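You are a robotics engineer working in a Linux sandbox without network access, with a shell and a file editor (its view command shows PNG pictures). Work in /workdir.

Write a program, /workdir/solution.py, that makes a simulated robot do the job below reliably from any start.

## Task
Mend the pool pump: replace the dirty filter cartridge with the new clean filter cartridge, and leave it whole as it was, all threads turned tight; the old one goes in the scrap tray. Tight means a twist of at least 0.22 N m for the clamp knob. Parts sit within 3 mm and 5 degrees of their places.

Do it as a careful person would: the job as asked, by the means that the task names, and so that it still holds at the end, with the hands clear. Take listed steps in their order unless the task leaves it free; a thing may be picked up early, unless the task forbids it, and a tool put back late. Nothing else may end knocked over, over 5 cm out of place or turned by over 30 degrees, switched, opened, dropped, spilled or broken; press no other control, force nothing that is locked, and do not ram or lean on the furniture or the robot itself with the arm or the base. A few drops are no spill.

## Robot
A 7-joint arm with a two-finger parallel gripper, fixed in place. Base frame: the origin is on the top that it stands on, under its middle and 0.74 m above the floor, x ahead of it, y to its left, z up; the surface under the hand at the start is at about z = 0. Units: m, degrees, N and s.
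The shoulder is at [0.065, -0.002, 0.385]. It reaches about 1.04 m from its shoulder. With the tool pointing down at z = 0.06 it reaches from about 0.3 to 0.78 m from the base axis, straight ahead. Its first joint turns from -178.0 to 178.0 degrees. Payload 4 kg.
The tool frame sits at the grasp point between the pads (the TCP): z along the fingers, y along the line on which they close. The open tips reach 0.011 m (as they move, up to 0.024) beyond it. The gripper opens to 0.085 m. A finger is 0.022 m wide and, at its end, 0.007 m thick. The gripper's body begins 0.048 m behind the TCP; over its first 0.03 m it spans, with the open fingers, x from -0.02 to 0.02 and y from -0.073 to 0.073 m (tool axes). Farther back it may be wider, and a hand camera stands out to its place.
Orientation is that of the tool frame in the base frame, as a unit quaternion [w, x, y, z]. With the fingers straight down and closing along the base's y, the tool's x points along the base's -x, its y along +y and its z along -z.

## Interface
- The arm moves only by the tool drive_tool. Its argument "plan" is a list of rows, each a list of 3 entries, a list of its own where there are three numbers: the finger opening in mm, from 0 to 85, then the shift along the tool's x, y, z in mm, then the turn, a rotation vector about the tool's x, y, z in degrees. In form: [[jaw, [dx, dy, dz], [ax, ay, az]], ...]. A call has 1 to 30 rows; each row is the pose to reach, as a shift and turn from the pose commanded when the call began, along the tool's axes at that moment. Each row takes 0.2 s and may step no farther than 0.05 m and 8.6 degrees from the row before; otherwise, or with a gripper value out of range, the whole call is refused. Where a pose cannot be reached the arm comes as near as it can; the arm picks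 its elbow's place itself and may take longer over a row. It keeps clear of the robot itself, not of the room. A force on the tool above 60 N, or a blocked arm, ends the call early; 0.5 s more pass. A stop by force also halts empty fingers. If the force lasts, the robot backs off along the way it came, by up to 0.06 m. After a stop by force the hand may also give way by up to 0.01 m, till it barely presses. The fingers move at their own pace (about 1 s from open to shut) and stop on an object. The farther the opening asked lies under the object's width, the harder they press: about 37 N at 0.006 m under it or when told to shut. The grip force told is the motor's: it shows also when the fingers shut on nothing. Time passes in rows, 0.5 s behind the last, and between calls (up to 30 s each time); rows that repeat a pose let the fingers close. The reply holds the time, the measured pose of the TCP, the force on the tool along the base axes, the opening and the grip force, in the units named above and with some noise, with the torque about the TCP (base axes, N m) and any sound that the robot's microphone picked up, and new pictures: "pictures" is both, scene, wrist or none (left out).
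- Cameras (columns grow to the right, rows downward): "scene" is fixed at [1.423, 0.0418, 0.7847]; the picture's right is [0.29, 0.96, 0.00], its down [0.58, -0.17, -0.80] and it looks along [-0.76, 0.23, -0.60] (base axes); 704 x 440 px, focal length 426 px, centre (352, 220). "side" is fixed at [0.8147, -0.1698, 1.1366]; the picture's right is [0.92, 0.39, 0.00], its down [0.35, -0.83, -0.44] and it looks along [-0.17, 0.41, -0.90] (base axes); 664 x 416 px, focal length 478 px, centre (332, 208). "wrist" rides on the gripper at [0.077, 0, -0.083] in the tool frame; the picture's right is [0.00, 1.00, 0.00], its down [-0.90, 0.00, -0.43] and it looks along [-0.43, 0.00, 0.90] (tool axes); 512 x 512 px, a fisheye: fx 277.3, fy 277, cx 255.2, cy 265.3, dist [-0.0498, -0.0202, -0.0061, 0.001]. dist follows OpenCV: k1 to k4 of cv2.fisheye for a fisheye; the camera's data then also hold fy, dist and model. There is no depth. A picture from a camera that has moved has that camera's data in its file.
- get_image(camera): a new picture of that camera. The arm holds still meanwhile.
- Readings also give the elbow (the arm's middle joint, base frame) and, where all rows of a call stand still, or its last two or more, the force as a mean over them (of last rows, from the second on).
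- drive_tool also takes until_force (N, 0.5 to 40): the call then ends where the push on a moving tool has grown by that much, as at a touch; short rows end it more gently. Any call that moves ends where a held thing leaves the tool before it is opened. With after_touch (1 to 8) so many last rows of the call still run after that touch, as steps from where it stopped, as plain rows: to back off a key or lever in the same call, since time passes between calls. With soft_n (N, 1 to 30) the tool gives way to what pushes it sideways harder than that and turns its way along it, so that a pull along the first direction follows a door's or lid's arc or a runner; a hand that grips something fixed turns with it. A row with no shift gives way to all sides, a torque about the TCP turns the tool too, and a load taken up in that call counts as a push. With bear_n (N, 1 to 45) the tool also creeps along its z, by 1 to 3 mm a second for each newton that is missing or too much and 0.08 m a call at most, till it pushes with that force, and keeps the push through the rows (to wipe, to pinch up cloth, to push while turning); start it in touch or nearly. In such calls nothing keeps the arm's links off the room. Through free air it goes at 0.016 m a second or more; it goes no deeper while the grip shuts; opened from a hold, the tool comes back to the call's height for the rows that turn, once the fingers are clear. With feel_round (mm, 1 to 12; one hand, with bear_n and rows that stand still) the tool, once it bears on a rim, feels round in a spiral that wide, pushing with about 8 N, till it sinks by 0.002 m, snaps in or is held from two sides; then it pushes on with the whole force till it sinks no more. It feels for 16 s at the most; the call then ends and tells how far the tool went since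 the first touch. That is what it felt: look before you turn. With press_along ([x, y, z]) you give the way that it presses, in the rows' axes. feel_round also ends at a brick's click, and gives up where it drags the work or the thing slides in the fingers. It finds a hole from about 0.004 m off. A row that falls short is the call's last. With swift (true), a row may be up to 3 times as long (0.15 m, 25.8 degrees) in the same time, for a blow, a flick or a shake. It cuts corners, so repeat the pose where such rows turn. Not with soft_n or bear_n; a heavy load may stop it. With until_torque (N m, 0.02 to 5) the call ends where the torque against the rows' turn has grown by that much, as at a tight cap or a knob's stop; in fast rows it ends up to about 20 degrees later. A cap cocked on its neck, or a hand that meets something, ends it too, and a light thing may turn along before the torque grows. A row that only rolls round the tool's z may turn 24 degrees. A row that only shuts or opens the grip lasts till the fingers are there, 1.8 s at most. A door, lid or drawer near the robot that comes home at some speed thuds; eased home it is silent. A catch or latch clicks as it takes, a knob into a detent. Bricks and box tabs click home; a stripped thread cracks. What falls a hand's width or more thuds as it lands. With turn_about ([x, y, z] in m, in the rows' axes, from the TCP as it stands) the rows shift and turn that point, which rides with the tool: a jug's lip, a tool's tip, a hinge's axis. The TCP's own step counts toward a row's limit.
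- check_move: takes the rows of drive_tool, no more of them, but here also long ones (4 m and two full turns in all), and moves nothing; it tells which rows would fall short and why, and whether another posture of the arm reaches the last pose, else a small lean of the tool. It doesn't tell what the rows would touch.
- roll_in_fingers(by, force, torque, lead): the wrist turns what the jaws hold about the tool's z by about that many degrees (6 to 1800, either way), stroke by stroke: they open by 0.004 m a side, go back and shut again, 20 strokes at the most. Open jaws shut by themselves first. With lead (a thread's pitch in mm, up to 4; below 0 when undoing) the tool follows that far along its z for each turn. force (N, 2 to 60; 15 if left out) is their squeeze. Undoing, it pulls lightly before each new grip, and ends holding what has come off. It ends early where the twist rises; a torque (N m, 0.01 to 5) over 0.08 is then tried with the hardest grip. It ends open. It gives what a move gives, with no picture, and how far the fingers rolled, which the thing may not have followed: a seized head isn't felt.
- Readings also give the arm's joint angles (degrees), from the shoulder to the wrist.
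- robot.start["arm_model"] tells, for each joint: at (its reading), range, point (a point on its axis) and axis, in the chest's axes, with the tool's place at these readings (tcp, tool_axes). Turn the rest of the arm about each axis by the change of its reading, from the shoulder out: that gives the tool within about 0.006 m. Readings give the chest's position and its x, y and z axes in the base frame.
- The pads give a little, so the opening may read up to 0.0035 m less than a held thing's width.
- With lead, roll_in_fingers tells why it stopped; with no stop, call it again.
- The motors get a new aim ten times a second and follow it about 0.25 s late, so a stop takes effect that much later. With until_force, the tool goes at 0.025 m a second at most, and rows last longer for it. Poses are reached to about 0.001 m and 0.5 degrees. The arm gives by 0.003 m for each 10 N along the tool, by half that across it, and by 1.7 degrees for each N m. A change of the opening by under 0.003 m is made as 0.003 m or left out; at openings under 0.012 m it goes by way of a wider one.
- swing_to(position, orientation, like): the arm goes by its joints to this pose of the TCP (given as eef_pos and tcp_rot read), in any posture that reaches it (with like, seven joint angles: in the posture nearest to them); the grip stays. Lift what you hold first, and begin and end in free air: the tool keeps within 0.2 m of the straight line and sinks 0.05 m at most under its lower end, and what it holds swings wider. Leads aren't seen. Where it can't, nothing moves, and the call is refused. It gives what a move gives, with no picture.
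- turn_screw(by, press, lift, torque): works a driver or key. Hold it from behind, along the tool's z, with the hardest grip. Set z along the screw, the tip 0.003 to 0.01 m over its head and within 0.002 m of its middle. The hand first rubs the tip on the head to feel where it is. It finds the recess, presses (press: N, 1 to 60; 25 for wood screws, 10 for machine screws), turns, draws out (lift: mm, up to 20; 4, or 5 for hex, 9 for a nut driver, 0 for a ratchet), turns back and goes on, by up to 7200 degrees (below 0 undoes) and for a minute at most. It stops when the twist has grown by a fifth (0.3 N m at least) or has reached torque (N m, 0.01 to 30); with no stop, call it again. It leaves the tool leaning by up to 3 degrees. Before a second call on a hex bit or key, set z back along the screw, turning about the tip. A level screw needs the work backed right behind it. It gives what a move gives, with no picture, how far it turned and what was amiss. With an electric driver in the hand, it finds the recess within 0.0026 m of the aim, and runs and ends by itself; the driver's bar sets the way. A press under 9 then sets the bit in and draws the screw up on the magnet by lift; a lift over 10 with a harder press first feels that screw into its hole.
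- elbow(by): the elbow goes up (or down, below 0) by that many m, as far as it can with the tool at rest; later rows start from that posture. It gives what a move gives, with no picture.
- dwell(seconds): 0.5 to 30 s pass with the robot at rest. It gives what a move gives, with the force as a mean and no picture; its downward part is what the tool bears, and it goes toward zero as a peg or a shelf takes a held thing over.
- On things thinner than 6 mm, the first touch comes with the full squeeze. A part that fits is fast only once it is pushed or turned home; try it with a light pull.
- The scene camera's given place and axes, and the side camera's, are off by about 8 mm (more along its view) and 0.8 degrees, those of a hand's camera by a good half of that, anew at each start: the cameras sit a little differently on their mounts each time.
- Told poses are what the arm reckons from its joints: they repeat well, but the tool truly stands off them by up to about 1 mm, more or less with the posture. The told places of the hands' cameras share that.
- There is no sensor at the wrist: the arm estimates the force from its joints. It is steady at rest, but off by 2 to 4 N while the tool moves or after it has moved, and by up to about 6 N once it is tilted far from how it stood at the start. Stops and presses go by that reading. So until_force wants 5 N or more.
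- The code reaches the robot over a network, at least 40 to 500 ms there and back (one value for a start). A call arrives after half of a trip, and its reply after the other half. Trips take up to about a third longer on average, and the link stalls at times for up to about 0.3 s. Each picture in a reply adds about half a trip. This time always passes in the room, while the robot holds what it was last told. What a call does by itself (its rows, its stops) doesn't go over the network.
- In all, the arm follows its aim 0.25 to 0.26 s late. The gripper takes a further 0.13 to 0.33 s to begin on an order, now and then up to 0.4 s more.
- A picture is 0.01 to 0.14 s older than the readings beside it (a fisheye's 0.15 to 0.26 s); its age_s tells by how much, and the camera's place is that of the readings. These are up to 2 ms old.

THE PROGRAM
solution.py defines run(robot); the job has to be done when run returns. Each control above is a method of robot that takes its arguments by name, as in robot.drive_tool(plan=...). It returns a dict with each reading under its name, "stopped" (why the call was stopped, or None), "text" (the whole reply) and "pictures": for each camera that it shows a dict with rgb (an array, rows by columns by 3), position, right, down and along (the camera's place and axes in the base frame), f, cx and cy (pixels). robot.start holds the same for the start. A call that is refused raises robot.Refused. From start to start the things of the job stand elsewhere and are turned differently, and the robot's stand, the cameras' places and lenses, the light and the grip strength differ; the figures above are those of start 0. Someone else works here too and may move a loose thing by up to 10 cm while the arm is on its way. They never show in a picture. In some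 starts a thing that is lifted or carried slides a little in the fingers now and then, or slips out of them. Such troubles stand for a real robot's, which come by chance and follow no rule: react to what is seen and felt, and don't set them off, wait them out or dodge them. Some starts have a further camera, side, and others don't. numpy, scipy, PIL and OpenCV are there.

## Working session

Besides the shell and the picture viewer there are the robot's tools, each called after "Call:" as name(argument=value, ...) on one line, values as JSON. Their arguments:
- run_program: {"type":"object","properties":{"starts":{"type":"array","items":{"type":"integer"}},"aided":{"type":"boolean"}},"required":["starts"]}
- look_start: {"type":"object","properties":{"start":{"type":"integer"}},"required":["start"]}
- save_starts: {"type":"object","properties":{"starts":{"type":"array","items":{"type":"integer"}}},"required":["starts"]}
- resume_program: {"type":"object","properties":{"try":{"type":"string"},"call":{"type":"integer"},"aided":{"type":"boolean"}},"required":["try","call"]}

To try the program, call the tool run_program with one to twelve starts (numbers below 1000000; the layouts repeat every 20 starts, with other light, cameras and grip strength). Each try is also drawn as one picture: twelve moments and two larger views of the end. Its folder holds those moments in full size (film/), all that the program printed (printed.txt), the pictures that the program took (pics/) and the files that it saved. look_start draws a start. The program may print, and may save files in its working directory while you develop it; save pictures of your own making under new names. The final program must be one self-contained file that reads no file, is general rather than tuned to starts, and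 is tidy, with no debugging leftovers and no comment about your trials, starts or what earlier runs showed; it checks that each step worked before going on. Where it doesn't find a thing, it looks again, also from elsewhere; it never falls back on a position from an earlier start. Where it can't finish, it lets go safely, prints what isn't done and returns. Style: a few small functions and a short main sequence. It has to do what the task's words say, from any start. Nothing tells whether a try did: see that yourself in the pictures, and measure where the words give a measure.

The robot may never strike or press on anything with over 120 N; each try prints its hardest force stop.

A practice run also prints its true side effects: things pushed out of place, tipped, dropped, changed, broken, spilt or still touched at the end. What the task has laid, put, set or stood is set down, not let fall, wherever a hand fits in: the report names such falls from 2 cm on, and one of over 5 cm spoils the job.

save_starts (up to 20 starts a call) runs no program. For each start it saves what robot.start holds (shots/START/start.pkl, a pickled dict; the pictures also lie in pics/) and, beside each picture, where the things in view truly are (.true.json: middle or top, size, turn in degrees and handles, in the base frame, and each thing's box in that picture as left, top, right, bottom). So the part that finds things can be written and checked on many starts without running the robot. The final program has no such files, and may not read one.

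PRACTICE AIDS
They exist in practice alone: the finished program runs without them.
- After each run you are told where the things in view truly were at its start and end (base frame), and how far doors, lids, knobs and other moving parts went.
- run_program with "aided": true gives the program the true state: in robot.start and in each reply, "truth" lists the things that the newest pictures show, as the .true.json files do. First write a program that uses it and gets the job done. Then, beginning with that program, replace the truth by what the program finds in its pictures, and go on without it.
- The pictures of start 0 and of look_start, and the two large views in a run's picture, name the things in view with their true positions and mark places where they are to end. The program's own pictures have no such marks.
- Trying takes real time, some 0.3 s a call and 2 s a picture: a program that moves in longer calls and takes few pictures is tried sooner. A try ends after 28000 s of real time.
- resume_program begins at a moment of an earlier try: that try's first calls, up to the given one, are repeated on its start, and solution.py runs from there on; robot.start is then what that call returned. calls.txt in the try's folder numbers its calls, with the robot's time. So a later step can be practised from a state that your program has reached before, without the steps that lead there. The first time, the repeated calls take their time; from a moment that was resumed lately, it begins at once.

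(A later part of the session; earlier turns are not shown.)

View /workdir/v/all_scene.jpg

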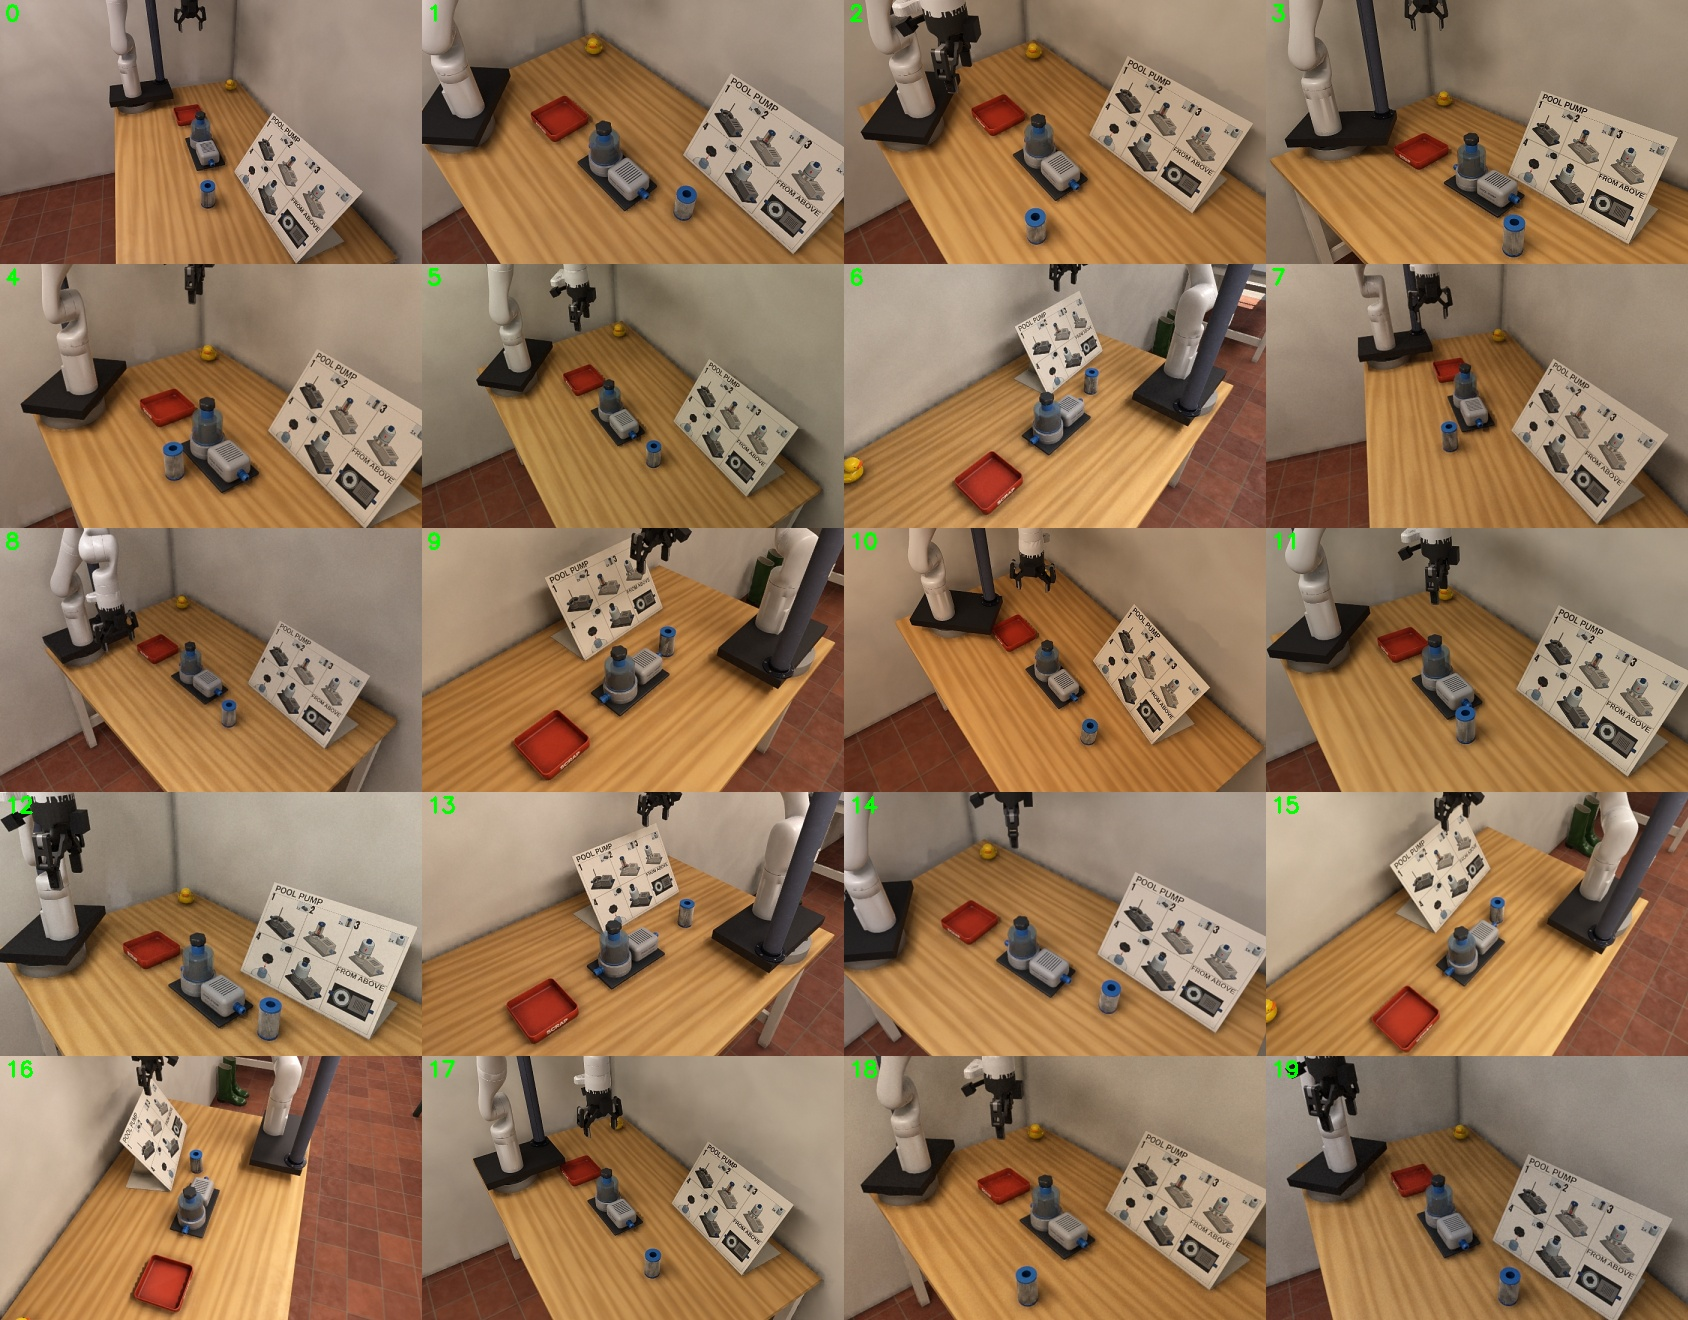

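View /workdir/v/all_wrist.jpg

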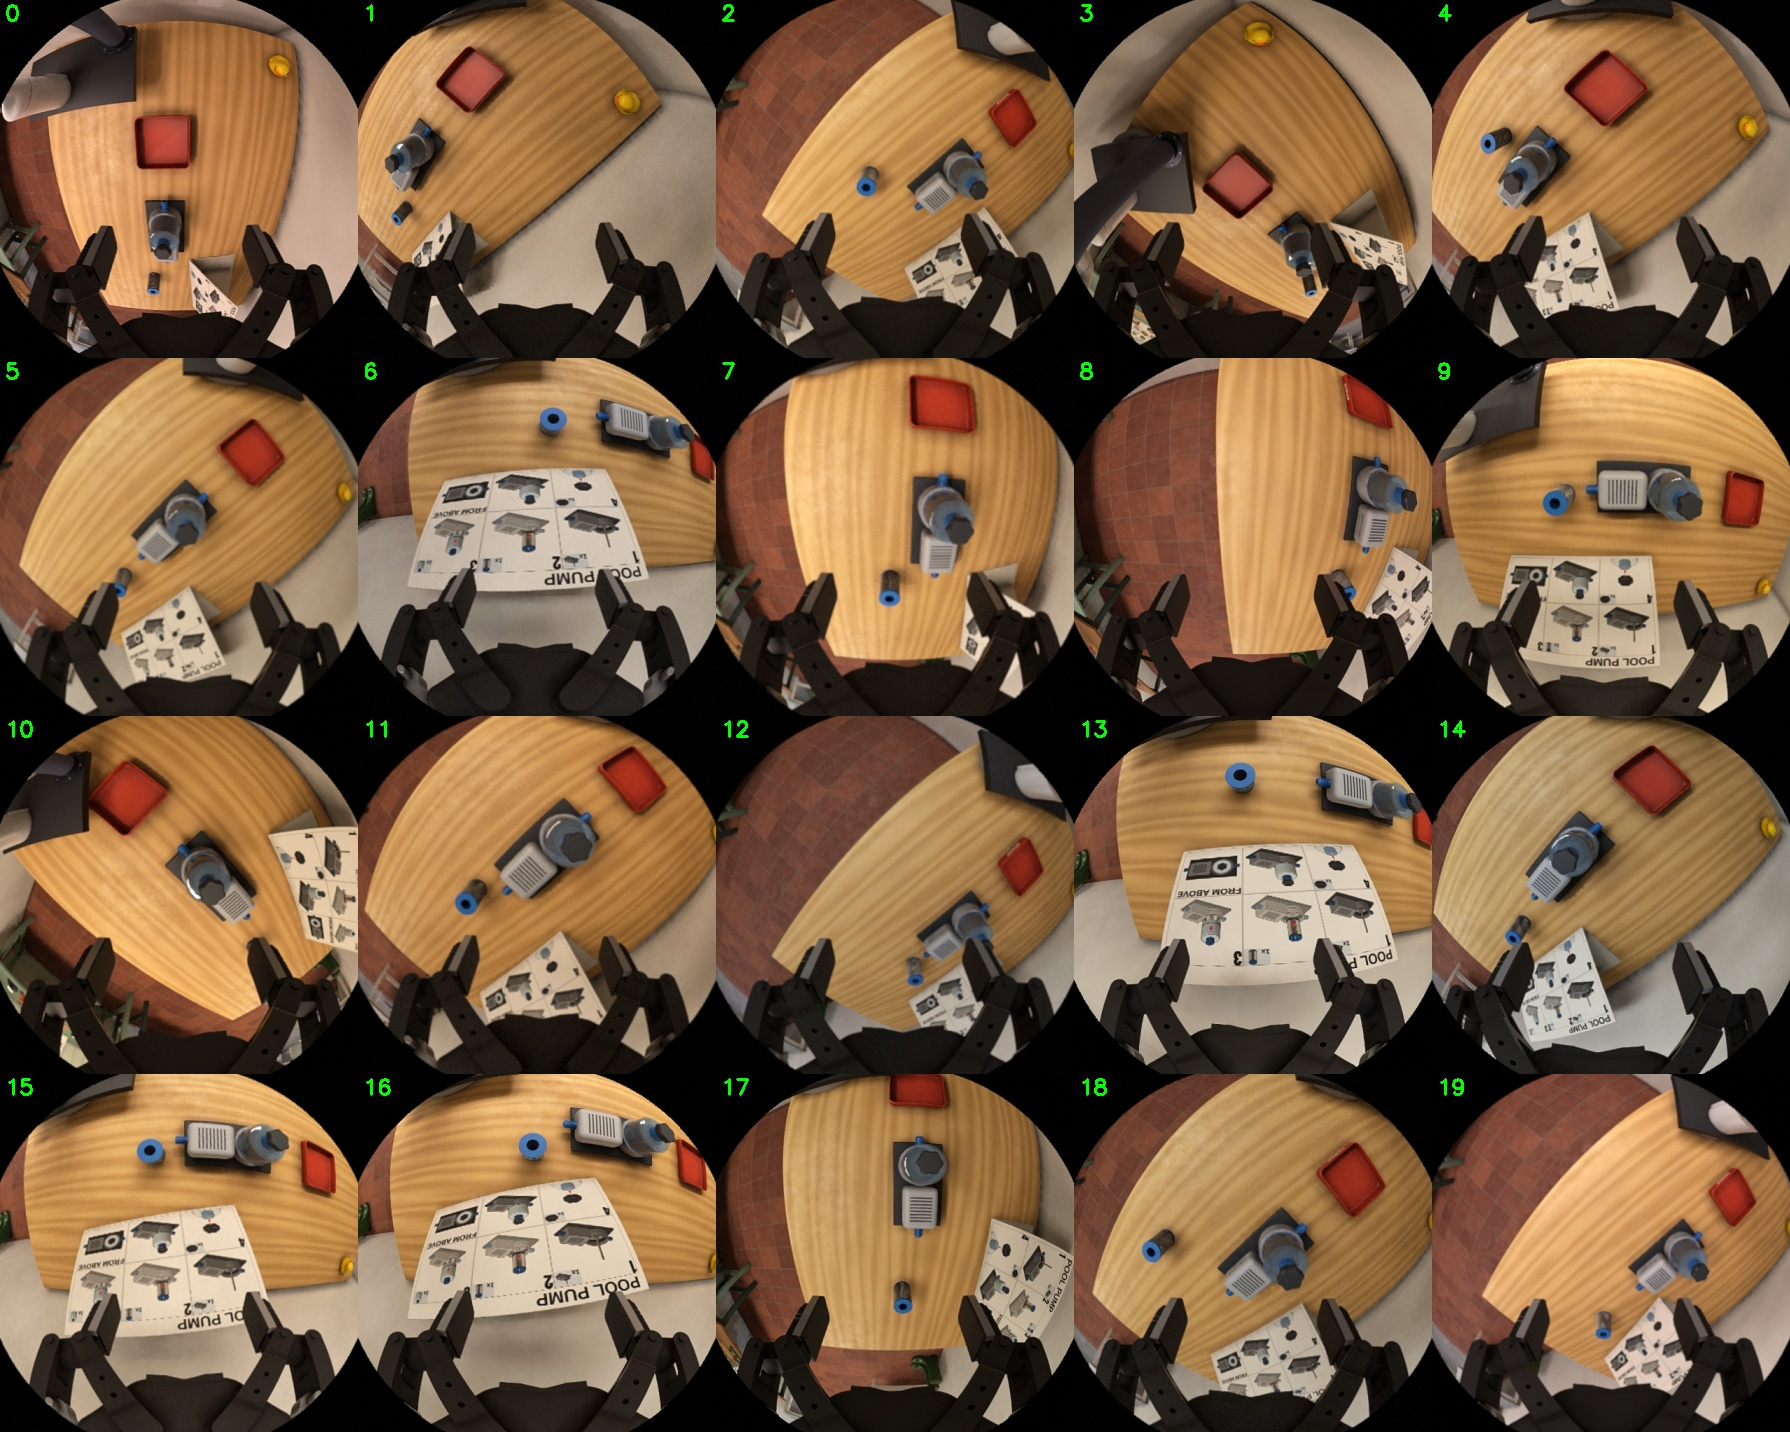

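View /workdir/v/leaf.png

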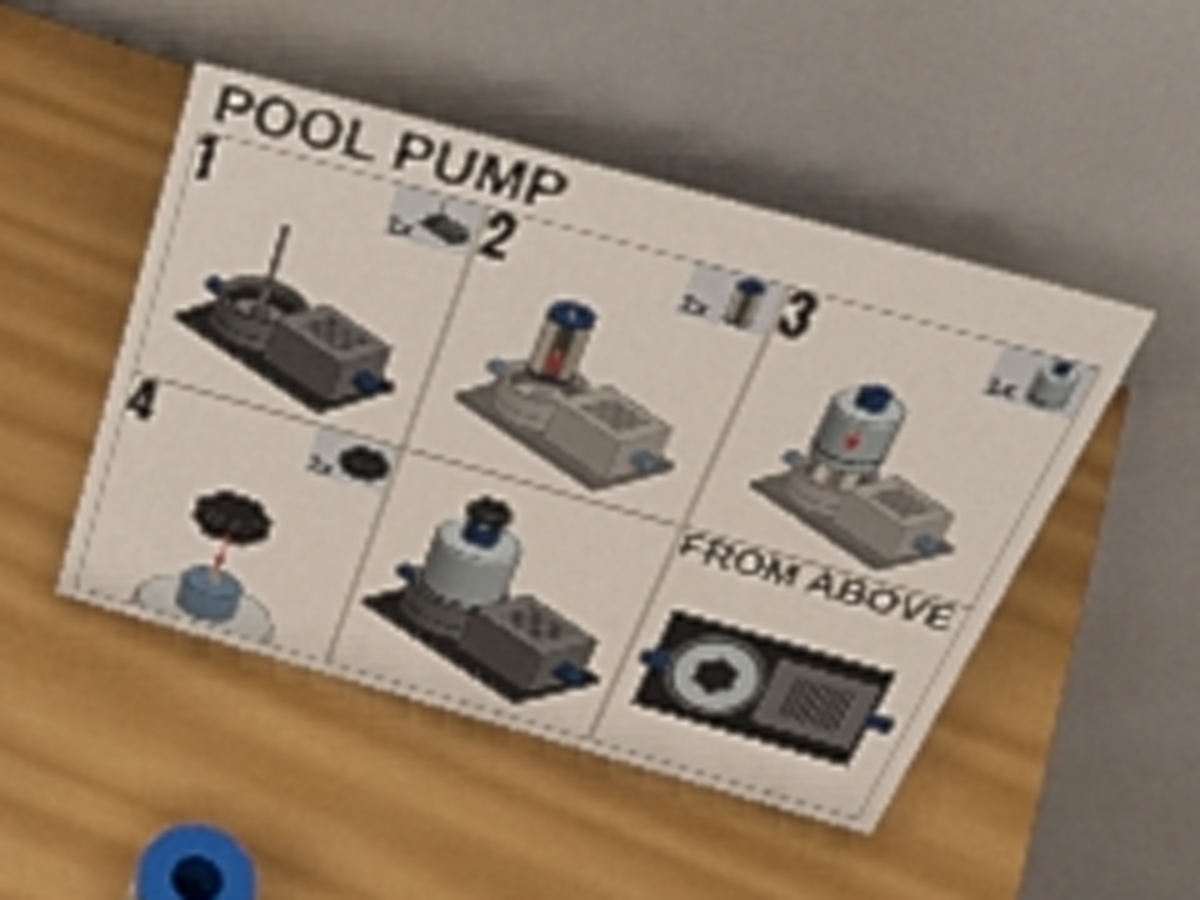

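```bash
cd /workdir; cat > v/a.py <<'E'
import pickle,json,numpy as np,glob
from scipy.spatial.transform import Rotation as Ro
np.set_printoptions(precision=3,suppress=True,linewidth=200)
for i in range(20):
    s=pickle.load(open(f'shots/{i}/start.pkl','rb'))
    w=s['pictures']['wrist']; q=s['tcp_rot']; R=Ro.from_quat([*q[1:],q[0]]).as_matrix()
    T={}
    for f in glob.glob(f'shots/{i}/pics/*.true.json'):
        for o in json.load(open(f))['things']: T[o['name']]=o
    d=np.array(T['filter dome']['centre']); yaw=np.radians(T['filter dome']['yaw'])
    Rz=np.array([[np.cos(yaw),np.sin(yaw)],[-np.sin(yaw),np.cos(yaw)]])
    loc=lambda p:Rz@(np.array(p[:2])-d[:2])
    r=lambda p:round(float(np.hypot(p[0]-.06,p[1])),3)
    c=T['clean filter cartridge']['centre']; t=T['scrap dish']['top']
    lf=T.get('leaflet')
    print(i,R.T@(w['position']-s['eef_pos']),R.T@w['along'],w['f'],w['cx'],w['cy'],'| r',r(d),r(c),r(t),'cart',loc(c),'base',loc([0,0]),'leaf',(loc(lf['centre']),lf['yaw']-T['filter dome']['yaw']) if lf else None)
print(T.keys())
print(s['arm_model'])
E
python3 v/a.py; grep -ho '"name": "[a-z ]*"' shots/*/pics/*.true.json | sort | uniq -c
```

```text
0 [ 0.077 -0.001 -0.083] [-0.429  0.001  0.903] 277.3 255.2 265.3 | r 0.519 0.802 0.329 cart [ 0.334 -0.066] base [-0.5   -0.275] leaf None
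1 [ 0.077 -0.001 -0.083] [-0.431  0.001  0.902] 277.3 255.2 265.3 | r 0.47 0.741 0.276 cart [0.272 0.062] base [-0.45  -0.275] leaf None
2 [ 0.076  0.    -0.083] [-0.431  0.001  0.902] 277.3 255.2 265.3 | r 0.426 0.579 0.252 cart [ 0.218 -0.172] base [-0.4   -0.275] leaf None
3 [ 0.077  0.001 -0.082] [-0.432  0.001  0.902] 277.3 255.2 265.3 | r 0.552 0.776 0.33 cart [ 0.262 -0.12 ] base [-0.55  -0.175] leaf None
4 [ 0.078 -0.    -0.083] [-0.429 -0.     0.903] 277.3 255.2 265.3 | r 0.47 0.448 0.276 cart [ 0.028 -0.129] base [-0.45  -0.275] leaf None
5 [ 0.078  0.001 -0.083] [-0.43   0.002  0.903] 277.3 255.2 265.3 | r 0.47 0.747 0.276 cart [0.298 0.01 ] base [-0.45  -0.275] leaf None
6 [ 0.077 -0.001 -0.083] [-0.43   0.001  0.903] 277.3 255.2 265.3 | r 0.544 0.323 0.79 cart [0.294 0.034] base [ 0.5   -0.275] leaf (array([0.355, 0.247]), 3.0)
7 [ 0.076  0.001 -0.083] [-0.429 -0.     0.903] 277.3 255.2 265.3 | r 0.519 0.674 0.329 cart [ 0.216 -0.12 ] base [-0.5   -0.275] leaf None
8 [ 0.076 -0.    -0.083] [-0.43   0.     0.903] 277.3 255.2 265.3 | r 0.519 0.764 0.329 cart [ 0.291 -0.054] base [-0.5   -0.275] leaf None
9 [ 0.077 -0.001 -0.083] [-0.429  0.001  0.903] 277.3 255.2 265.3 | r 0.544 0.345 0.79 cart [0.246 0.018] base [ 0.5   -0.275] leaf (array([0.228, 0.287]), 0.0)
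10 [ 0.076 -0.    -0.083] [-0.431  0.     0.902] 277.3 255.2 265.3 | r 0.506 0.795 0.293 cart [ 0.32  -0.048] base [-0.5   -0.175] leaf None
11 [ 0.077 -0.001 -0.083] [-0.431 -0.001  0.902] 277.3 255.2 265.3 | r 0.426 0.629 0.252 cart [ 0.246 -0.054] base [-0.4   -0.275] leaf None
12 [ 0.076 -0.001 -0.083] [-0.432 -0.002  0.902] 277.3 255.2 265.3 | r 0.47 0.709 0.276 cart [0.253 0.024] base [-0.45  -0.275] leaf None
13 [ 0.078  0.    -0.083] [-0.429  0.     0.903] 277.3 255.2 265.3 | r 0.544 0.271 0.79 cart [0.346 0.008] base [ 0.5   -0.275] leaf (array([0.275, 0.251]), 3.0)
14 [ 0.077  0.001 -0.083] [-0.431  0.001  0.902] 277.3 255.2 265.3 | r 0.47 0.763 0.276 cart [0.311 0.023] base [-0.45  -0.275] leaf None
15 [ 0.076 -0.    -0.082] [-0.431  0.001  0.902] 277.3 255.2 265.3 | r 0.544 0.359 0.79 cart [0.238 0.031] base [ 0.5   -0.275] leaf (array([0.23 , 0.288]), 8.0)
16 [ 0.076  0.    -0.083] [-0.431  0.001  0.902] 277.3 255.2 265.3 | r 0.544 0.375 0.79 cart [0.253 0.067] base [ 0.5   -0.275] leaf (array([0.29 , 0.261]), 11.0)
17 [ 0.078  0.001 -0.083] [-0.432  0.001  0.902] 277.3 255.2 265.3 | r 0.437 0.753 0.286 cart [ 0.375 -0.039] base [-0.4   -0.275] leaf None
18 [ 0.078  0.001 -0.083] [-0.431  0.001  0.902] 277.3 255.2 265.3 | r 0.513 0.661 0.305 cart [ 0.204 -0.223] base [-0.5   -0.275] leaf None
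19 [ 0.077 -0.    -0.083] [-0.431  0.001  0.902] 277.3 255.2 265.3 | r 0.426 0.776 0.252 cart [0.373 0.03 ] base [-0.4   -0.275] leaf None
dict_keys(['clean filter cartridge', 'filter dome', 'clamp knob', 'dirty filter cartridge', 'scrap dish'])
{'at': [-32.91, 14.19, 18.83, 80.06, -4.54, 86.53, -128.52], 'range': [[-175.0, 175.0], [-126.0, 126.0], [-175.0, 175.0], [2.0, 145.0], [-175.0, 175.0], [-117.0, 117.0], [-175.0, 175.0]], 'point': [[0.06, 0.0, -0.1283], [0.0571, -0.0045, 0.0], [0.0969, -0.0379, 0.204], [0.1452, -0.0619, 0.4075], [0.2797, -0.2207, 0.3942], [0.3457, -0.3033, 0.3877], [0.3457, -0.3031, 0.2203]], 'axis': [[0.0, 0.0, 1.0], [0.5433, 0.8396, 0.0], [-0.2058, 0.1332, -0.9695], [0.7769, 0.6247, -0.0791], [-0.6217, 0.7809, 0.0612], [0.7824, 0.6228, -0.0001], [0.0005, -0.0005, 1.0]], 'slides': [False, False, False, False, False, False, False], 'tcp': [0.3457, -0.303, 0.0782], 'tool_axes': [[-1.0, 0.0, 0.0005], [0.0, 1.0, 0.0005], [-0.0005, 0.0005, -1.0]]}
     60 "name": "clamp knob"
     60 "name": "clean filter cartridge"
     60 "name": "dirty filter cartridge"
     60 "name": "filter dome"
     15 "name": "leaflet"
     27 "name": "pool pump"
     60 "name": "scrap dish"
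      9 "name": "scrap tray"
```

```bash
cd /workdir; mkdir -p dev; cat > dev/lib.py <<'E'
import numpy as np, cv2, pickle
from scipy.spatial.transform import Rotation as Rot
np.set_printoptions(precision=4,suppress=True,linewidth=200)

def quat_R(q): return Rot.from_quat([q[1],q[2],q[3],q[0]]).as_matrix()
def R_quat(R):
    q=Rot.from_matrix(R).as_quat(); return [float(q[3]),float(q[0]),float(q[1]),float(q[2])]
def down(yaw=0.,tilt=0.):
    """yaw: heading (deg) of the tool's -x; tilt leans the fingers toward that heading"""
    return Rot.from_euler('z',yaw,degrees=True).as_matrix()@Rot.from_euler('y',180-tilt,degrees=True).as_matrix()
class Arm:
    def __init__(s,robot):
        s.r=robot; s.take(robot.start,True); s.jaw=85.; s.log=[]
    def take(s,o,sync=False):
        s.o=o; s.pm=np.array(o['eef_pos'],float); s.Rm=quat_R(o['tcp_rot'])
        if sync or o.get('stopped'): s.p,s.R=s.pm.copy(),s.Rm.copy()
        return o
    def say(s,tag):
        o=s.o; print(tag,'t',o['time'],'p',o['eef_pos'],'F',o['ft_force'],'M',o['moment'],'w',o['grip_width'],o['gripper_force'],'J',o['joint angles'],'stop',o['stopped'])
    def rows(s,p,R,step,ang=8.):
        d=s.R.T@(np.asarray(p)-s.p)*1000; a=Rot.from_matrix(s.R.T@R).as_rotvec(degrees=True)
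        n=max(1,int(np.ceil(max(np.linalg.norm(d)/(step*1000),np.linalg.norm(a)/ang))))
        return [[s.jaw,(d*k/n).tolist(),(a*k/n).tolist()] for k in range(1,n+1)]
    def move(s,p=None,R=None,jaw=None,step=.04,hold=1,**kw):
        p=s.p if p is None else np.asarray(p,float); R=s.R if R is None else R
        if jaw is not None: s.jaw=float(jaw)
        while True:
            rows=s.rows(p,R,step)
            last=len(rows)+hold<=30
            rows=rows+[rows[-1]]*hold if last else rows[:25]
            o=s.r.drive_tool(plan=rows,**(kw if last else {k:v for k,v in kw.items() if k!='pictures'}))
            s.p=s.p+s.R@np.array(rows[-1][1])/1000; s.R=s.R@Rot.from_rotvec(rows[-1][2],degrees=True).as_matrix()
            s.take(o)
            if last or o['stopped']: return o
    def truth(s,name=None,o=None):
        t=(o or s.o)['truth']
        t=t['things'] if isinstance(t,dict) else t
        T={x['name']:x for x in t}
        return T if name is None else T.get(name)
    def snap(s,tag,cam='wrist'):
        o=s.r.get_image(camera=cam)
        s.log.append(dict(tag=tag,pic=o['pictures'][cam],p=s.pm.copy(),R=s.Rm.copy(),truth=o.get('truth'),w=s.o['grip_width']))
        return o
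    def save(s): pickle.dump(s.log,open('log.pkl','wb'))
E
cat > dev/e1.py <<'E'
def run(robot):
    a=Arm(robot)
    print(robot.start['truth'])
    K=np.array(a.truth('clamp knob')['centre']); C=np.array(a.truth('clean filter cartridge')['centre'])
    a.move([K[0],K[1],.33],down(0)); a.say('over'); o=a.snap('k33'); print(o['text'], o.keys())
    a.move([K[0],K[1],.24],down(0)); a.say('over'); a.snap('k24')
    a.move([K[0]+.06,K[1],.24],down(0)); a.snap('k24b')
    a.move([K[0],K[1],.24],down(-90)); a.snap('k24c')
    a.move([K[0]-.08,K[1]-.0,.22],down(0,30)); a.snap('side')
    a.move([K[0],K[1],.24],down(0))
    a.move([K[0],K[1],.18],down(0),step=.02); a.say('at'); a.snap('k18')
    a.move(jaw=30,hold=5); a.say('grip'); a.snap('k18g')
    for i in range(6):
        o=robot.roll_in_fingers(by=-360,lead=-2,force=30); a.take(o,True); print(o['text']); 
        o=a.snap('roll%d'%i); print(a.truth('clamp knob',o))
        if a.o['gripper_force']>5 and i>0: break
    a.save()
E
cat dev/lib.py dev/e1.py > solution.py
```

```text
(no output)
```

Call:
run_program(starts=[7], aided=true)

```text
start 7: the program ran to its end; ended at 254 s after 27 calls; force stops 0; side effects: pool knob is still touched; picture: runs/002_start7/film.png
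truly, at the start (base frame, m): clean filter cartridge middle [0.716, 0.155, 0.048], turned -104.0 degrees; filter dome middle [0.5, 0.275, 0.103], turned 0.0 degrees; clamp knob middle [0.5, 0.275, 0.172], turned 0.0 degrees; dirty filter cartridge middle [0.5, 0.275, 0.078], turned 0.0 degrees; scrap dish top [0.24, 0.275, 0.004], turned 0.0 degrees; pool pump middle [0.554, 0.275, 0.086], turned 0.0 degrees; scrap tray middle [0.24, 0.275, 0.018], turned 0.0 degrees
truly, at the end (base frame, m): clean filter cartridge middle [0.716, 0.155, 0.048], turned -104.0 degrees; filter dome middle [0.5, 0.275, 0.103], turned 0.0 degrees; clamp knob middle [0.501, 0.275, 0.185], turned 1.0 degrees; dirty filter cartridge middle [0.5, 0.275, 0.078], turned 0.0 degrees; scrap dish top [0.24, 0.275, 0.004], turned 0.0 degrees; pool pump middle [0.554, 0.275, 0.086], turned 0.0 degrees; scrap tray middle [0.24, 0.275, 0.018], turned 0.0 degrees
], [0.0, 1.0, 0.0], [0.0, 0.0, 1.0]]
fingers rolled: -360.0
strokes: 3
{'name': 'clamp knob', 'centre': [0.5, 0.275, 0.175], 'size': [0.046, 0.046, 0.024], 'yaw': 1.0, 'tilt': 0, 'foot_top_z': [0.163, 0.187]}
time: 137.1
eef_pos: [0.5001, 0.2752, 0.1844]
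tcp_rot: [0.0, -0.007, 1.0, -0.005]
ft_force: [-0.4, -1.4, 1.6]
mean force: [-0.43, -1.42, 1.63]
moment: [0.25, -0.18, 0.05]
grip_width: 0.0673
gripper_force: 0.1
joint angles: [8.5, 50.0, -42.4, 87.4, 38.0, 58.1, 119.2]
elbow: [0.3771, 0.0399, 0.659]
chest position: [0.0, 0.0, 0.3848]
chest axes: [[1.0, 0.0, 0.0], [0.0, 1.0, 0.0], [0.0, 0.0, 1.0]]
fingers rolled: -360.0
strokes: 3
{'name': 'clamp knob', 'centre': [0.5, 0.275, 0.176], 'size': [0.046, 0.046, 0.024], 'yaw': 1.0, 'tilt': 0, 'foot_top_z': [0.164, 0.188]}
time: 177.5
eef_pos: [0.501, 0.275, 0.1862]
tcp_rot: [0.002, -0.005, 1.0, 0.001]
ft_force: [2.0, -1.4, 1.0]
mean force: [1.99, -1.45, 1.08]
moment: [0.22, 0.32, 0.16]
grip_width: 0.0673
gripper_force: 0.2
joint angles: [7.9, 49.7, -42.7, 87.8, 37.9, 57.5, 119.2]
elbow: [0.376, 0.0372, 0.66]
chest position: [0.0, 0.0, 0.3848]
chest axes: [[1.0, 0.0, 0.0], [0.0, 1.0, 0.0], [0.0, 0.0, 1.0]]
fingers rolled: -360.0
strokes: 3
{'name': 'clamp knob', 'centre': [0.5, 0.275, 0.177], 'size': [0.046, 0.046, 0.024], 'yaw': 1.0, 'tilt': 0, 'foot_top_z': [0.165, 0.189]}
time: 217.2
eef_pos: [0.501, 0.2752, 0.1878]
tcp_rot: [0.0, -0.004, 1.0, 0.005]
ft_force: [-0.7, -1.3, -0.2]
mean force: [-0.69, -1.28, -0.15]
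moment: [0.17, -0.21, 0.09]
grip_width: 0.0673
gripper_force: 0.0
joint angles: [7.4, 49.7, -43.3, 87.8, 37.7, 57.5, 119.5]
elbow: [0.376, 0.0339, 0.6599]
chest position: [0.0, 0.0, 0.3848]
chest axes: [[1.0, 0.0, 0.0], [0.0, 1.0, 0.0], [0.0, 0.0, 1.0]]
fingers rolled: -360.0
strokes: 3
{'name': 'clamp knob', 'centre': [0.5, 0.275, 0.178], 'size': [0.046, 0.046, 0.024], 'yaw': 1.0, 'tilt': 0, 'foot_top_z': [0.166, 0.19]}
time: 254.2
eef_pos: [0.5007, 0.275, 0.1949]
tcp_rot: [-0.004, -0.006, 1.0, 0.004]
ft_force: [0.9, -1.1, -1.6]
moment: [0.1, 0.18, 0.05]
grip_width: 0.0455
gripper_force: 29.1
joint angles: [7.1, 49.4, -43.9, 87.0, 37.1, 58.9, 120.2]
elbow: [0.375, 0.0321, 0.662]
chest position: [0.0, 0.0, 0.3848]
chest axes: [[1.0, 0.0, 0.0], [0.0, 1.0, 0.0], [0.0, 0.0, 1.0]]
fingers rolled: -360.0
strokes: 3
stopped: it has come off its thread and is still held
{'name': 'clamp knob', 'centre': [0.501, 0.275, 0.185], 'size': [0.046, 0.046, 0.024], 'yaw': 1.0, 'tilt': 1, 'foot_top_z': [0.173, 0.197]}
```

```bash
cd /workdir; ls runs/002_start7 runs/002_start7/pics; head -c 3500 runs/002_start7/printed.txt | tail -c 2700; cat runs/002_start7/calls.txt | cut -c1-150 | tail -15
cat > dev/mont.py <<'E'
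import sys,pickle,cv2,numpy as np
def mont(ims,n,out,s=1):
    h,w=ims[0].shape[:2]
    ims=[cv2.resize(m,(int(w*s),int(h*s)),interpolation=cv2.INTER_CUBIC if s>1 else cv2.INTER_AREA) for m in ims]
    while len(ims)%n: ims.append(np.zeros_like(ims[0]))
    cv2.imwrite(out,np.vstack([np.hstack(ims[r:r+n]) for r in range(0,len(ims),n)]))
if __name__=='__main__':
    L=pickle.load(open(sys.argv[1]+'/log.pkl','rb')); tags=sys.argv[4:]
    ims=[]
    for e in L:
        if tags and e['tag'] not in tags: continue
        m=e['pic']['rgb'][...,::-1].copy(); cv2.putText(m,e['tag'],(5,20),0,.7,(0,255,0),2); ims.append(m)
    mont(ims,int(sys.argv[2]),'v/m.jpg',float(sys.argv[3]))
E
python3 dev/mont.py runs/002_start7 3 1.2 k33 k24 k24b side k18g roll5
```

```text
runs/002_start7:
calls.txt
film
film.png
log.pkl
pics
printed.txt
solution.py

runs/002_start7/pics:
000_scene.json
000_scene.png
000_side.json
000_side.png
000_wrist.json
000_wrist.png
002_wrist.json
002_wrist.png
004_wrist.json
004_wrist.png
006_wrist.json
006_wrist.png
009_wrist.json
009_wrist.png
011_wrist.json
011_wrist.png
015_wrist.json
015_wrist.png
017_wrist.json
017_wrist.png
020_wrist.json
020_wrist.png
023_wrist.json
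023_wrist.png
026_wrist.json
026_wrist.png
029_wrist.json
029_wrist.png
032_wrist.json
032_wrist.png
035_wrist.json
035_wrist.png
'tilt': 0, 'foot_top_z': [0.0, 0.171]}, {'name': 'scrap tray', 'centre': [0.24, 0.275, 0.018], 'size': [0.15, 0.15, 0.035], 'yaw': 0.0, 'tilt': 0, 'foot_top_z': [0.0, 0.035]}]
over t 1.6 p [0.4995, 0.2754, 0.3293] F [-1.3, -1.9, -0.3] M [0.21, -0.3, 0.07] w 0.0851 0.0 J [8.8, 38.4, -42.7, 76.4, 25.9, 74.9, 128.2] stop None
taken dict_keys(['stopped', 'text', 'taken', 'truth', 'pictures'])
over t 3.1 p [0.5001, 0.2753, 0.2397] F [-0.5, -1.5, 0.1] M [0.1, -0.06, -0.02] w 0.0851 0.0 J [9.5, 43.8, -39.8, 84.6, 30.0, 62.5, 124.5] stop None
at t 15.1 p [0.4997, 0.275, 0.1794] F [0.2, 0.0, 0.2] M [0.06, 0.07, 0.15] w 0.0851 0.0 J [9.1, 49.7, -40.5, 87.8, 36.4, 56.5, 119.6] stop None
grip t 18.1 p [0.4998, 0.275, 0.1798] F [0.2, -0.1, 0.8] M [0.07, 0.07, 0.15] w 0.0452 29.7 J [9.1, 49.7, -40.5, 87.8, 36.4, 56.5, 119.6] stop None
time: 56.5
eef_pos: [0.5002, 0.275, 0.1809]
tcp_rot: [0.001, -0.002, 1.0, 0.004]
ft_force: [1.5, -2.3, -0.8]
mean force: [1.09, -1.97, -0.69]
moment: [0.24, 0.2, -0.03]
grip_width: 0.0673
gripper_force: 0.0
joint angles: [8.1, 49.8, -41.9, 88.3, 37.5, 56.2, 119.3]
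elbow: [0.3759, 0.038, 0.66]
chest position: [0.0, 0.0, 0.3848]
chest axes: [[1.0, 0.0, 0.0], [0.0, 1.0, 0.0], [0.0, 0.0, 1.0]]
fingers rolled: -360.0
strokes: 3
{'name': 'clamp knob', 'centre': [0.5, 0.275, 0.173], 'size': [0.046, 0.046, 0.024], 'yaw': 1.0, 'tilt': 0, 'foot_top_z': [0.161, 0.185]}
time: 96.3
eef_pos: [0.5004, 0.2751, 0.1824]
tcp_rot: [-0.002, -0.007, 1.0, 0.0]
ft_force: [-0.6, -1.6, 0.1]
mean force: [-0.62, -1.57, 0.12]
moment: [0.28, -0.11, 0.13]
grip_width: 0.0673
gripper_force: 0.0
joint angles: [8.1, 50.1, -42.5, 87.6, 37.8, 57.5, 119.5]
elbow: [0.3781, 0.0381, 0.6579]
chest position: [0.0, 0.0, 0.3848]
chest axes: [[1.0, 0.0, 0.0], [0.0, 1.0, 0.0], [0.0, 0.0, 1.0]]
fingers rolled: -360.0
strokes: 3
{'name': 'clamp knob', 'centre': [0.5, 0.275, 0.175], 'size': [0.046, 0.046, 0.024], 'yaw': 1.0, 'tilt': 0, 'foot_top_z': [0.163, 0.187]}
time: 137.1
eef_pos: [0.5001, 0.2752, 0.1844]
tcp_rot: [0.0, -0.007, 1.0, -0.005]
ft_force: [-0.4, -1.4, 1.6]
mean force: [-0.43, -1.42, 1.63]
moment: [0.25, -0.18, 0.05]
grip_width: 0.0673
gripper_force: 0.1
joint angles: [8.5, 50.0, -42.4, 87.4, 38.0, 58.1, 119.2]
elbow: [0.3771, 0.0399, 0.659]
chest position: [0.0, 0.0, 0.3848]
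chest axes: [[1.0, 0.0, 0.0], [0.0, 1.0, 0.0], [0.0, 0.0, 1.0]]
fingers rolled: -360.0
strokes: 3
{'name': 'clamp knob', 'centre': [0.5, 0.275, 0.176], 'size': [0.046, 0.046, 0.024], 'yaw': 1.0, 'tilt': 0, 'foot_top_z': [0.164, 0.188]}
time: 177.5
eef_pos: [0.501, 0.275, 0.1862]
tcp_rot: [0.002, -0.005, 1.0, 0.001]
ft_force: [2.0, -1.4, 1.0]
mean force: [1.99, -1.45, 1.08]
moment: [0.22, 0.32, 0.113 15.2 s get_image
14 18.1 s drive_tool
15 18.2 s get_image
16 56.5 s roll_in_fingers
17 56.6 s get_image
18 96.3 s roll_in_fingers
19 96.4 s get_image
20 137.1 s roll_in_fingers
21 137.2 s get_image
22 177.5 s roll_in_fingers
23 177.6 s get_image
24 217.2 s roll_in_fingers
25 217.3 s get_image
26 254.2 s roll_in_fingers
27 254.3 s get_image
```

View /workdir/v/m.jpg

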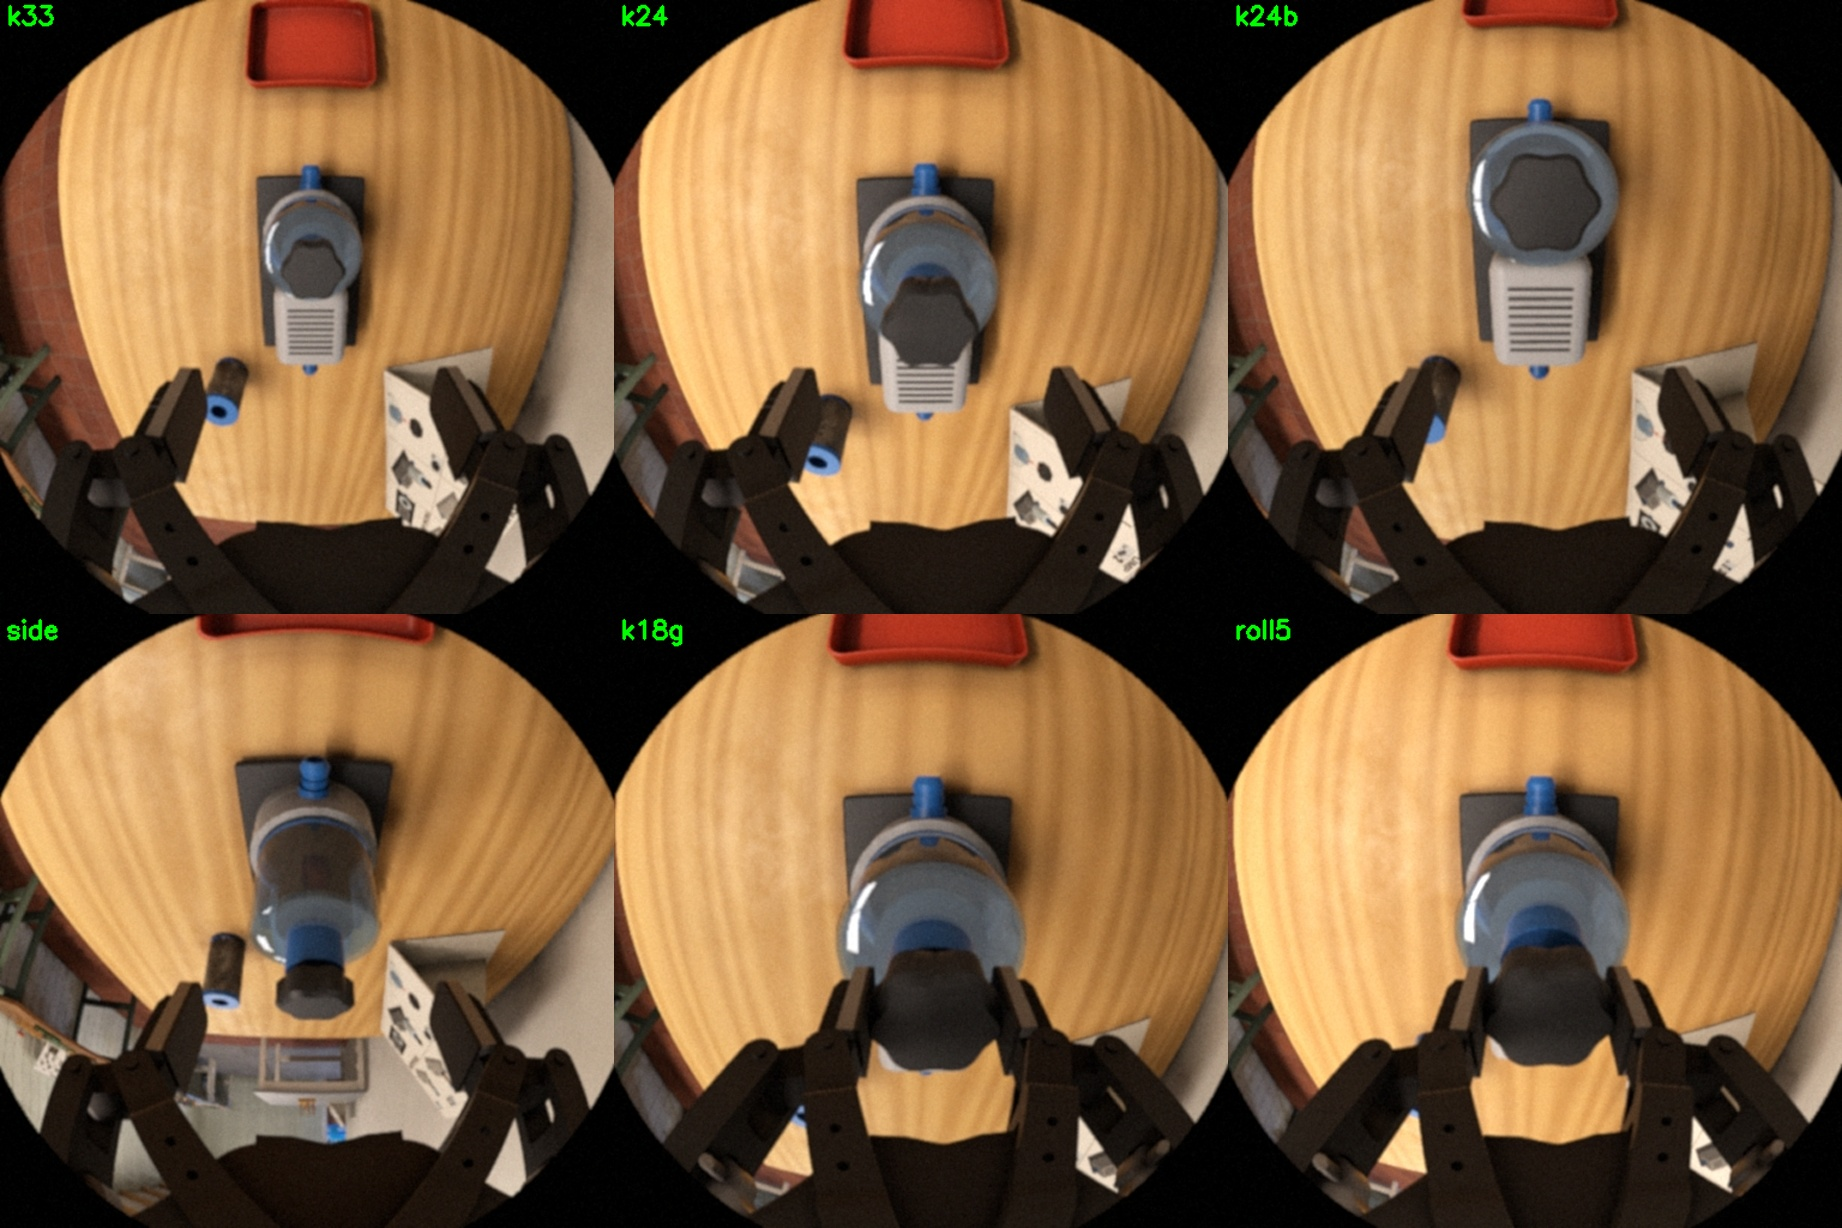

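```bash
cd /workdir; cat > dev/e2.py <<'E'
def run(robot):
    a=Arm(robot); a.jaw=30
    K=np.array([.5,.275,0])
    P=lambda x,y,z: K+[x,y,z]
    a.move(P(0,0,.23),down(0),step=.02); a.say('up'); o=a.snap('kup'); print(a.truth('clamp knob',o))
    a.move(P(-.1,-.16,.23)); a.move(P(-.1,-.16,.04)); a.say('pre')
    a.move(P(-.1,-.16,.0),until_force=6); a.say('touch'); o=a.snap('kdown'); print(a.truth('clamp knob',o))
    a.move(jaw=70,hold=4); a.move(P(-.1,-.16,.1)); o=a.snap('ktable'); print(a.truth('clamp knob',o))
    a.move(P(-.1,-.16,.24)); a.move(P(0.06,0,.21)); a.snap('dtop'); a.move(P(0,0,.21)); a.snap('dtop2')
    a.move(P(0,0,.158),step=.02); a.say('neck'); a.move(jaw=20,hold=6); a.say('grip'); o=a.snap('dgrip'); print(a.truth('filter dome',o))
    a.move(P(0,0,.19),step=.01); a.say('l1');  o=a.snap('dl1'); print(a.truth('filter dome',o))
    a.move(P(0,0,.31),step=.02); a.say('l2');  o=a.snap('dl2'); print(a.truth('filter dome',o))
    a.move(P(0.02,-.17,.31)); a.move(P(.02,-.17,.13)); a.move(P(.02,-.17,.1),until_force=6); a.say('touch'); o=a.snap('ddown'); print(a.truth('filter dome',o))
    a.move(jaw=70,hold=4); a.move(P(.02,-.17,.2)); a.move(P(.08,-.17,.17)); o=a.snap('dtable'); print(a.truth('filter dome',o))
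    a.move(P(.08,-.17,.24),jaw=85); a.move(P(.06,0,.21)); a.snap('ctop'); a.move(P(0,0,.21)); a.snap('ctop2')
    a.move(P(0,0,.128),step=.02,until_force=10); a.say('cart'); a.move(jaw=40,hold=6); a.say('grip'); o=a.snap('cgrip'); print(a.truth('dirty filter cartridge',o))
    a.move(P(0,0,.16),step=.01); a.say('l1'); o=a.snap('cl1'); print(a.truth('dirty filter cartridge',o))
    a.move(P(0,0,.3),step=.02); a.say('l2');  o=a.snap('cl2'); print(a.truth('dirty filter cartridge',o))
    a.move(P(-.26,0,.3)); a.move(P(-.26,0,.12)); a.move(P(-.26,0,.09),until_force=6); a.say('touch');o=a.snap('cdown'); print(a.truth('dirty filter cartridge',o))
    a.move(jaw=85,hold=4); a.move(P(-.26,0,.24)); a.move(P(.06,0,.21)); a.snap('stop'); a.move(P(0,0,.21)); a.snap('stop2')
    a.move(P(-.07,0,.2),down(0,20)); a.snap('sside')
    a.move(P(0,0,.25),down(0))
    a.move([.716+.06,.155,.25]); a.move([.716+.06,.155,.15]); a.say('new'); a.snap('ntop'); a.move([.716,.155,.15]); a.snap('ntop2')
    a.save()
E
cat dev/lib.py dev/e2.py > solution.py
```

```text
(no output)
```

Call:
resume_program(try="002_start7", call=26, aided=true)

```text
start 7: the program ran to its end; ended at 329 s after 59 calls; force stops 0; side effects: none; picture: runs/003_start7/film.png
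truly, at the start (base frame, m): clean filter cartridge middle [0.716, 0.155, 0.048], turned -104.0 degrees; filter dome middle [0.5, 0.275, 0.103], turned 0.0 degrees; clamp knob middle [0.5, 0.275, 0.172], turned 0.0 degrees; dirty filter cartridge middle [0.5, 0.275, 0.078], turned 0.0 degrees; scrap dish top [0.24, 0.275, 0.004], turned 0.0 degrees; pool pump middle [0.554, 0.275, 0.086], turned 0.0 degrees; scrap tray middle [0.24, 0.275, 0.018], turned 0.0 degrees
truly, at the end (base frame, m): clean filter cartridge middle [0.622, 0.128, 0.048], turned -99.0 degrees; filter dome middle [0.519, 0.105, 0.058], turned 0.0 degrees; clamp knob middle [0.4, 0.114, 0.012], turned 0.0 degrees; dirty filter cartridge middle [0.24, 0.275, 0.052], turned -5.0 degrees; scrap dish top [0.24, 0.275, 0.004], turned 0.0 degrees; pool pump middle [0.554, 0.275, 0.086], turned 0.0 degrees; leaflet middle [0.901, 0.518, 0.133], turned 10.0 degrees
 -49.0, 77.9, 31.4, 74.5, 124.6] stop None
{'name': 'filter dome', 'centre': [0.5, 0.274, 0.254], 'size': [0.09, 0.09, 0.115], 'yaw': 0.0, 'tilt': 0, 'foot_top_z': [0.197, 0.312], 'handles': [[0.5, 0.274, 0.3]]}
touch t 283.9 p [0.5202, 0.1053, 0.114] F [0.3, -2.2, 1.0] M [0.32, 0.06, 0.01] w 0.038 29.1 J [-11.2, 52.4, -38.9, 100.0, 45.2, 44.6, 129.6] stop stopped in row 1: the force on the tool changed by as much as was asked; the commanded pose now lies on the row's line, as far along as the tool got
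{'name': 'filter dome', 'centre': [0.519, 0.105, 0.057], 'size': [0.09, 0.09, 0.115], 'yaw': 0.0, 'tilt': 0, 'foot_top_z': [0.0, 0.115], 'handles': [[0.519, 0.105, 0.103]]}
{'name': 'filter dome', 'centre': [0.519, 0.105, 0.058], 'size': [0.09, 0.09, 0.115], 'yaw': 0.0, 'tilt': 0, 'foot_top_z': [0.0, 0.115], 'handles': [[0.519, 0.105, 0.103]]}
cart t 298.1 p [0.5008, 0.2743, 0.1281] F [1.1, -3.2, 0.6] M [0.38, 0.08, 0.04] w 0.0851 0.1 J [9.6, 54.6, -39.1, 89.5, 41.2, 51.3, 116.6] stop None
grip t 300.8 p [0.5009, 0.2744, 0.1284] F [0.8, -2.7, 1.9] M [0.31, 0.05, 0.09] w 0.0541 29.2 J [9.6, 54.6, -39.2, 89.6, 41.2, 51.2, 116.7] stop None
{'name': 'dirty filter cartridge', 'centre': [0.5, 0.274, 0.078], 'size': [0.054, 0.054, 0.095], 'yaw': 0.0, 'tilt': 0, 'foot_top_z': [0.03, 0.125]}
l1 t 302.6 p [0.5015, 0.274, 0.1605] F [0.6, -1.0, -1.4] M [0.13, 0.03, -0.09] w 0.0541 29.7 J [8.7, 51.9, -41.1, 88.5, 39.1, 54.9, 118.2] stop None
{'name': 'dirty filter cartridge', 'centre': [0.501, 0.274, 0.11], 'size': [0.054, 0.054, 0.095], 'yaw': 0.0, 'tilt': 0, 'foot_top_z': [0.062, 0.157]}
l2 t 305.0 p [0.5015, 0.2735, 0.3005] F [0.9, -1.9, -0.7] M [0.36, 0.29, 0.03] w 0.0535 29.6 J [6.2, 41.9, -47.4, 78.9, 30.9, 72.7, 124.9] stop None
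{'name': 'dirty filter cartridge', 'centre': [0.501, 0.273, 0.249], 'size': [0.054, 0.054, 0.095], 'yaw': -5.0, 'tilt': 0, 'foot_top_z': [0.201, 0.297]}
touch t 310.9 p [0.2413, 0.2755, 0.1028] F [0.3, -3.3, 0.8] M [0.34, 0.07, -0.05] w 0.0535 30.1 J [36.9, 41.4, -26.7, 128.1, 52.4, 21.9, 72.4] stop stopped in row 1: the force on the tool changed by as much as was asked; the commanded pose now lies on the row's line, as far along as the tool got
{'name': 'dirty filter cartridge', 'centre': [0.24, 0.275, 0.052], 'size': [0.054, 0.054, 0.095], 'yaw': -5.0, 'tilt': 0, 'foot_top_z': [0.004, 0.099]}
new t 327.1 p [0.758, 0.1611, 0.151] F [1.4, -1.7, 0.6] M [0.28, 0.31, -0.13] w 0.0848 0.0 J [7.3, 76.4, -35.6, 23.2, 34.7, 84.3, 159.2] stop None
```

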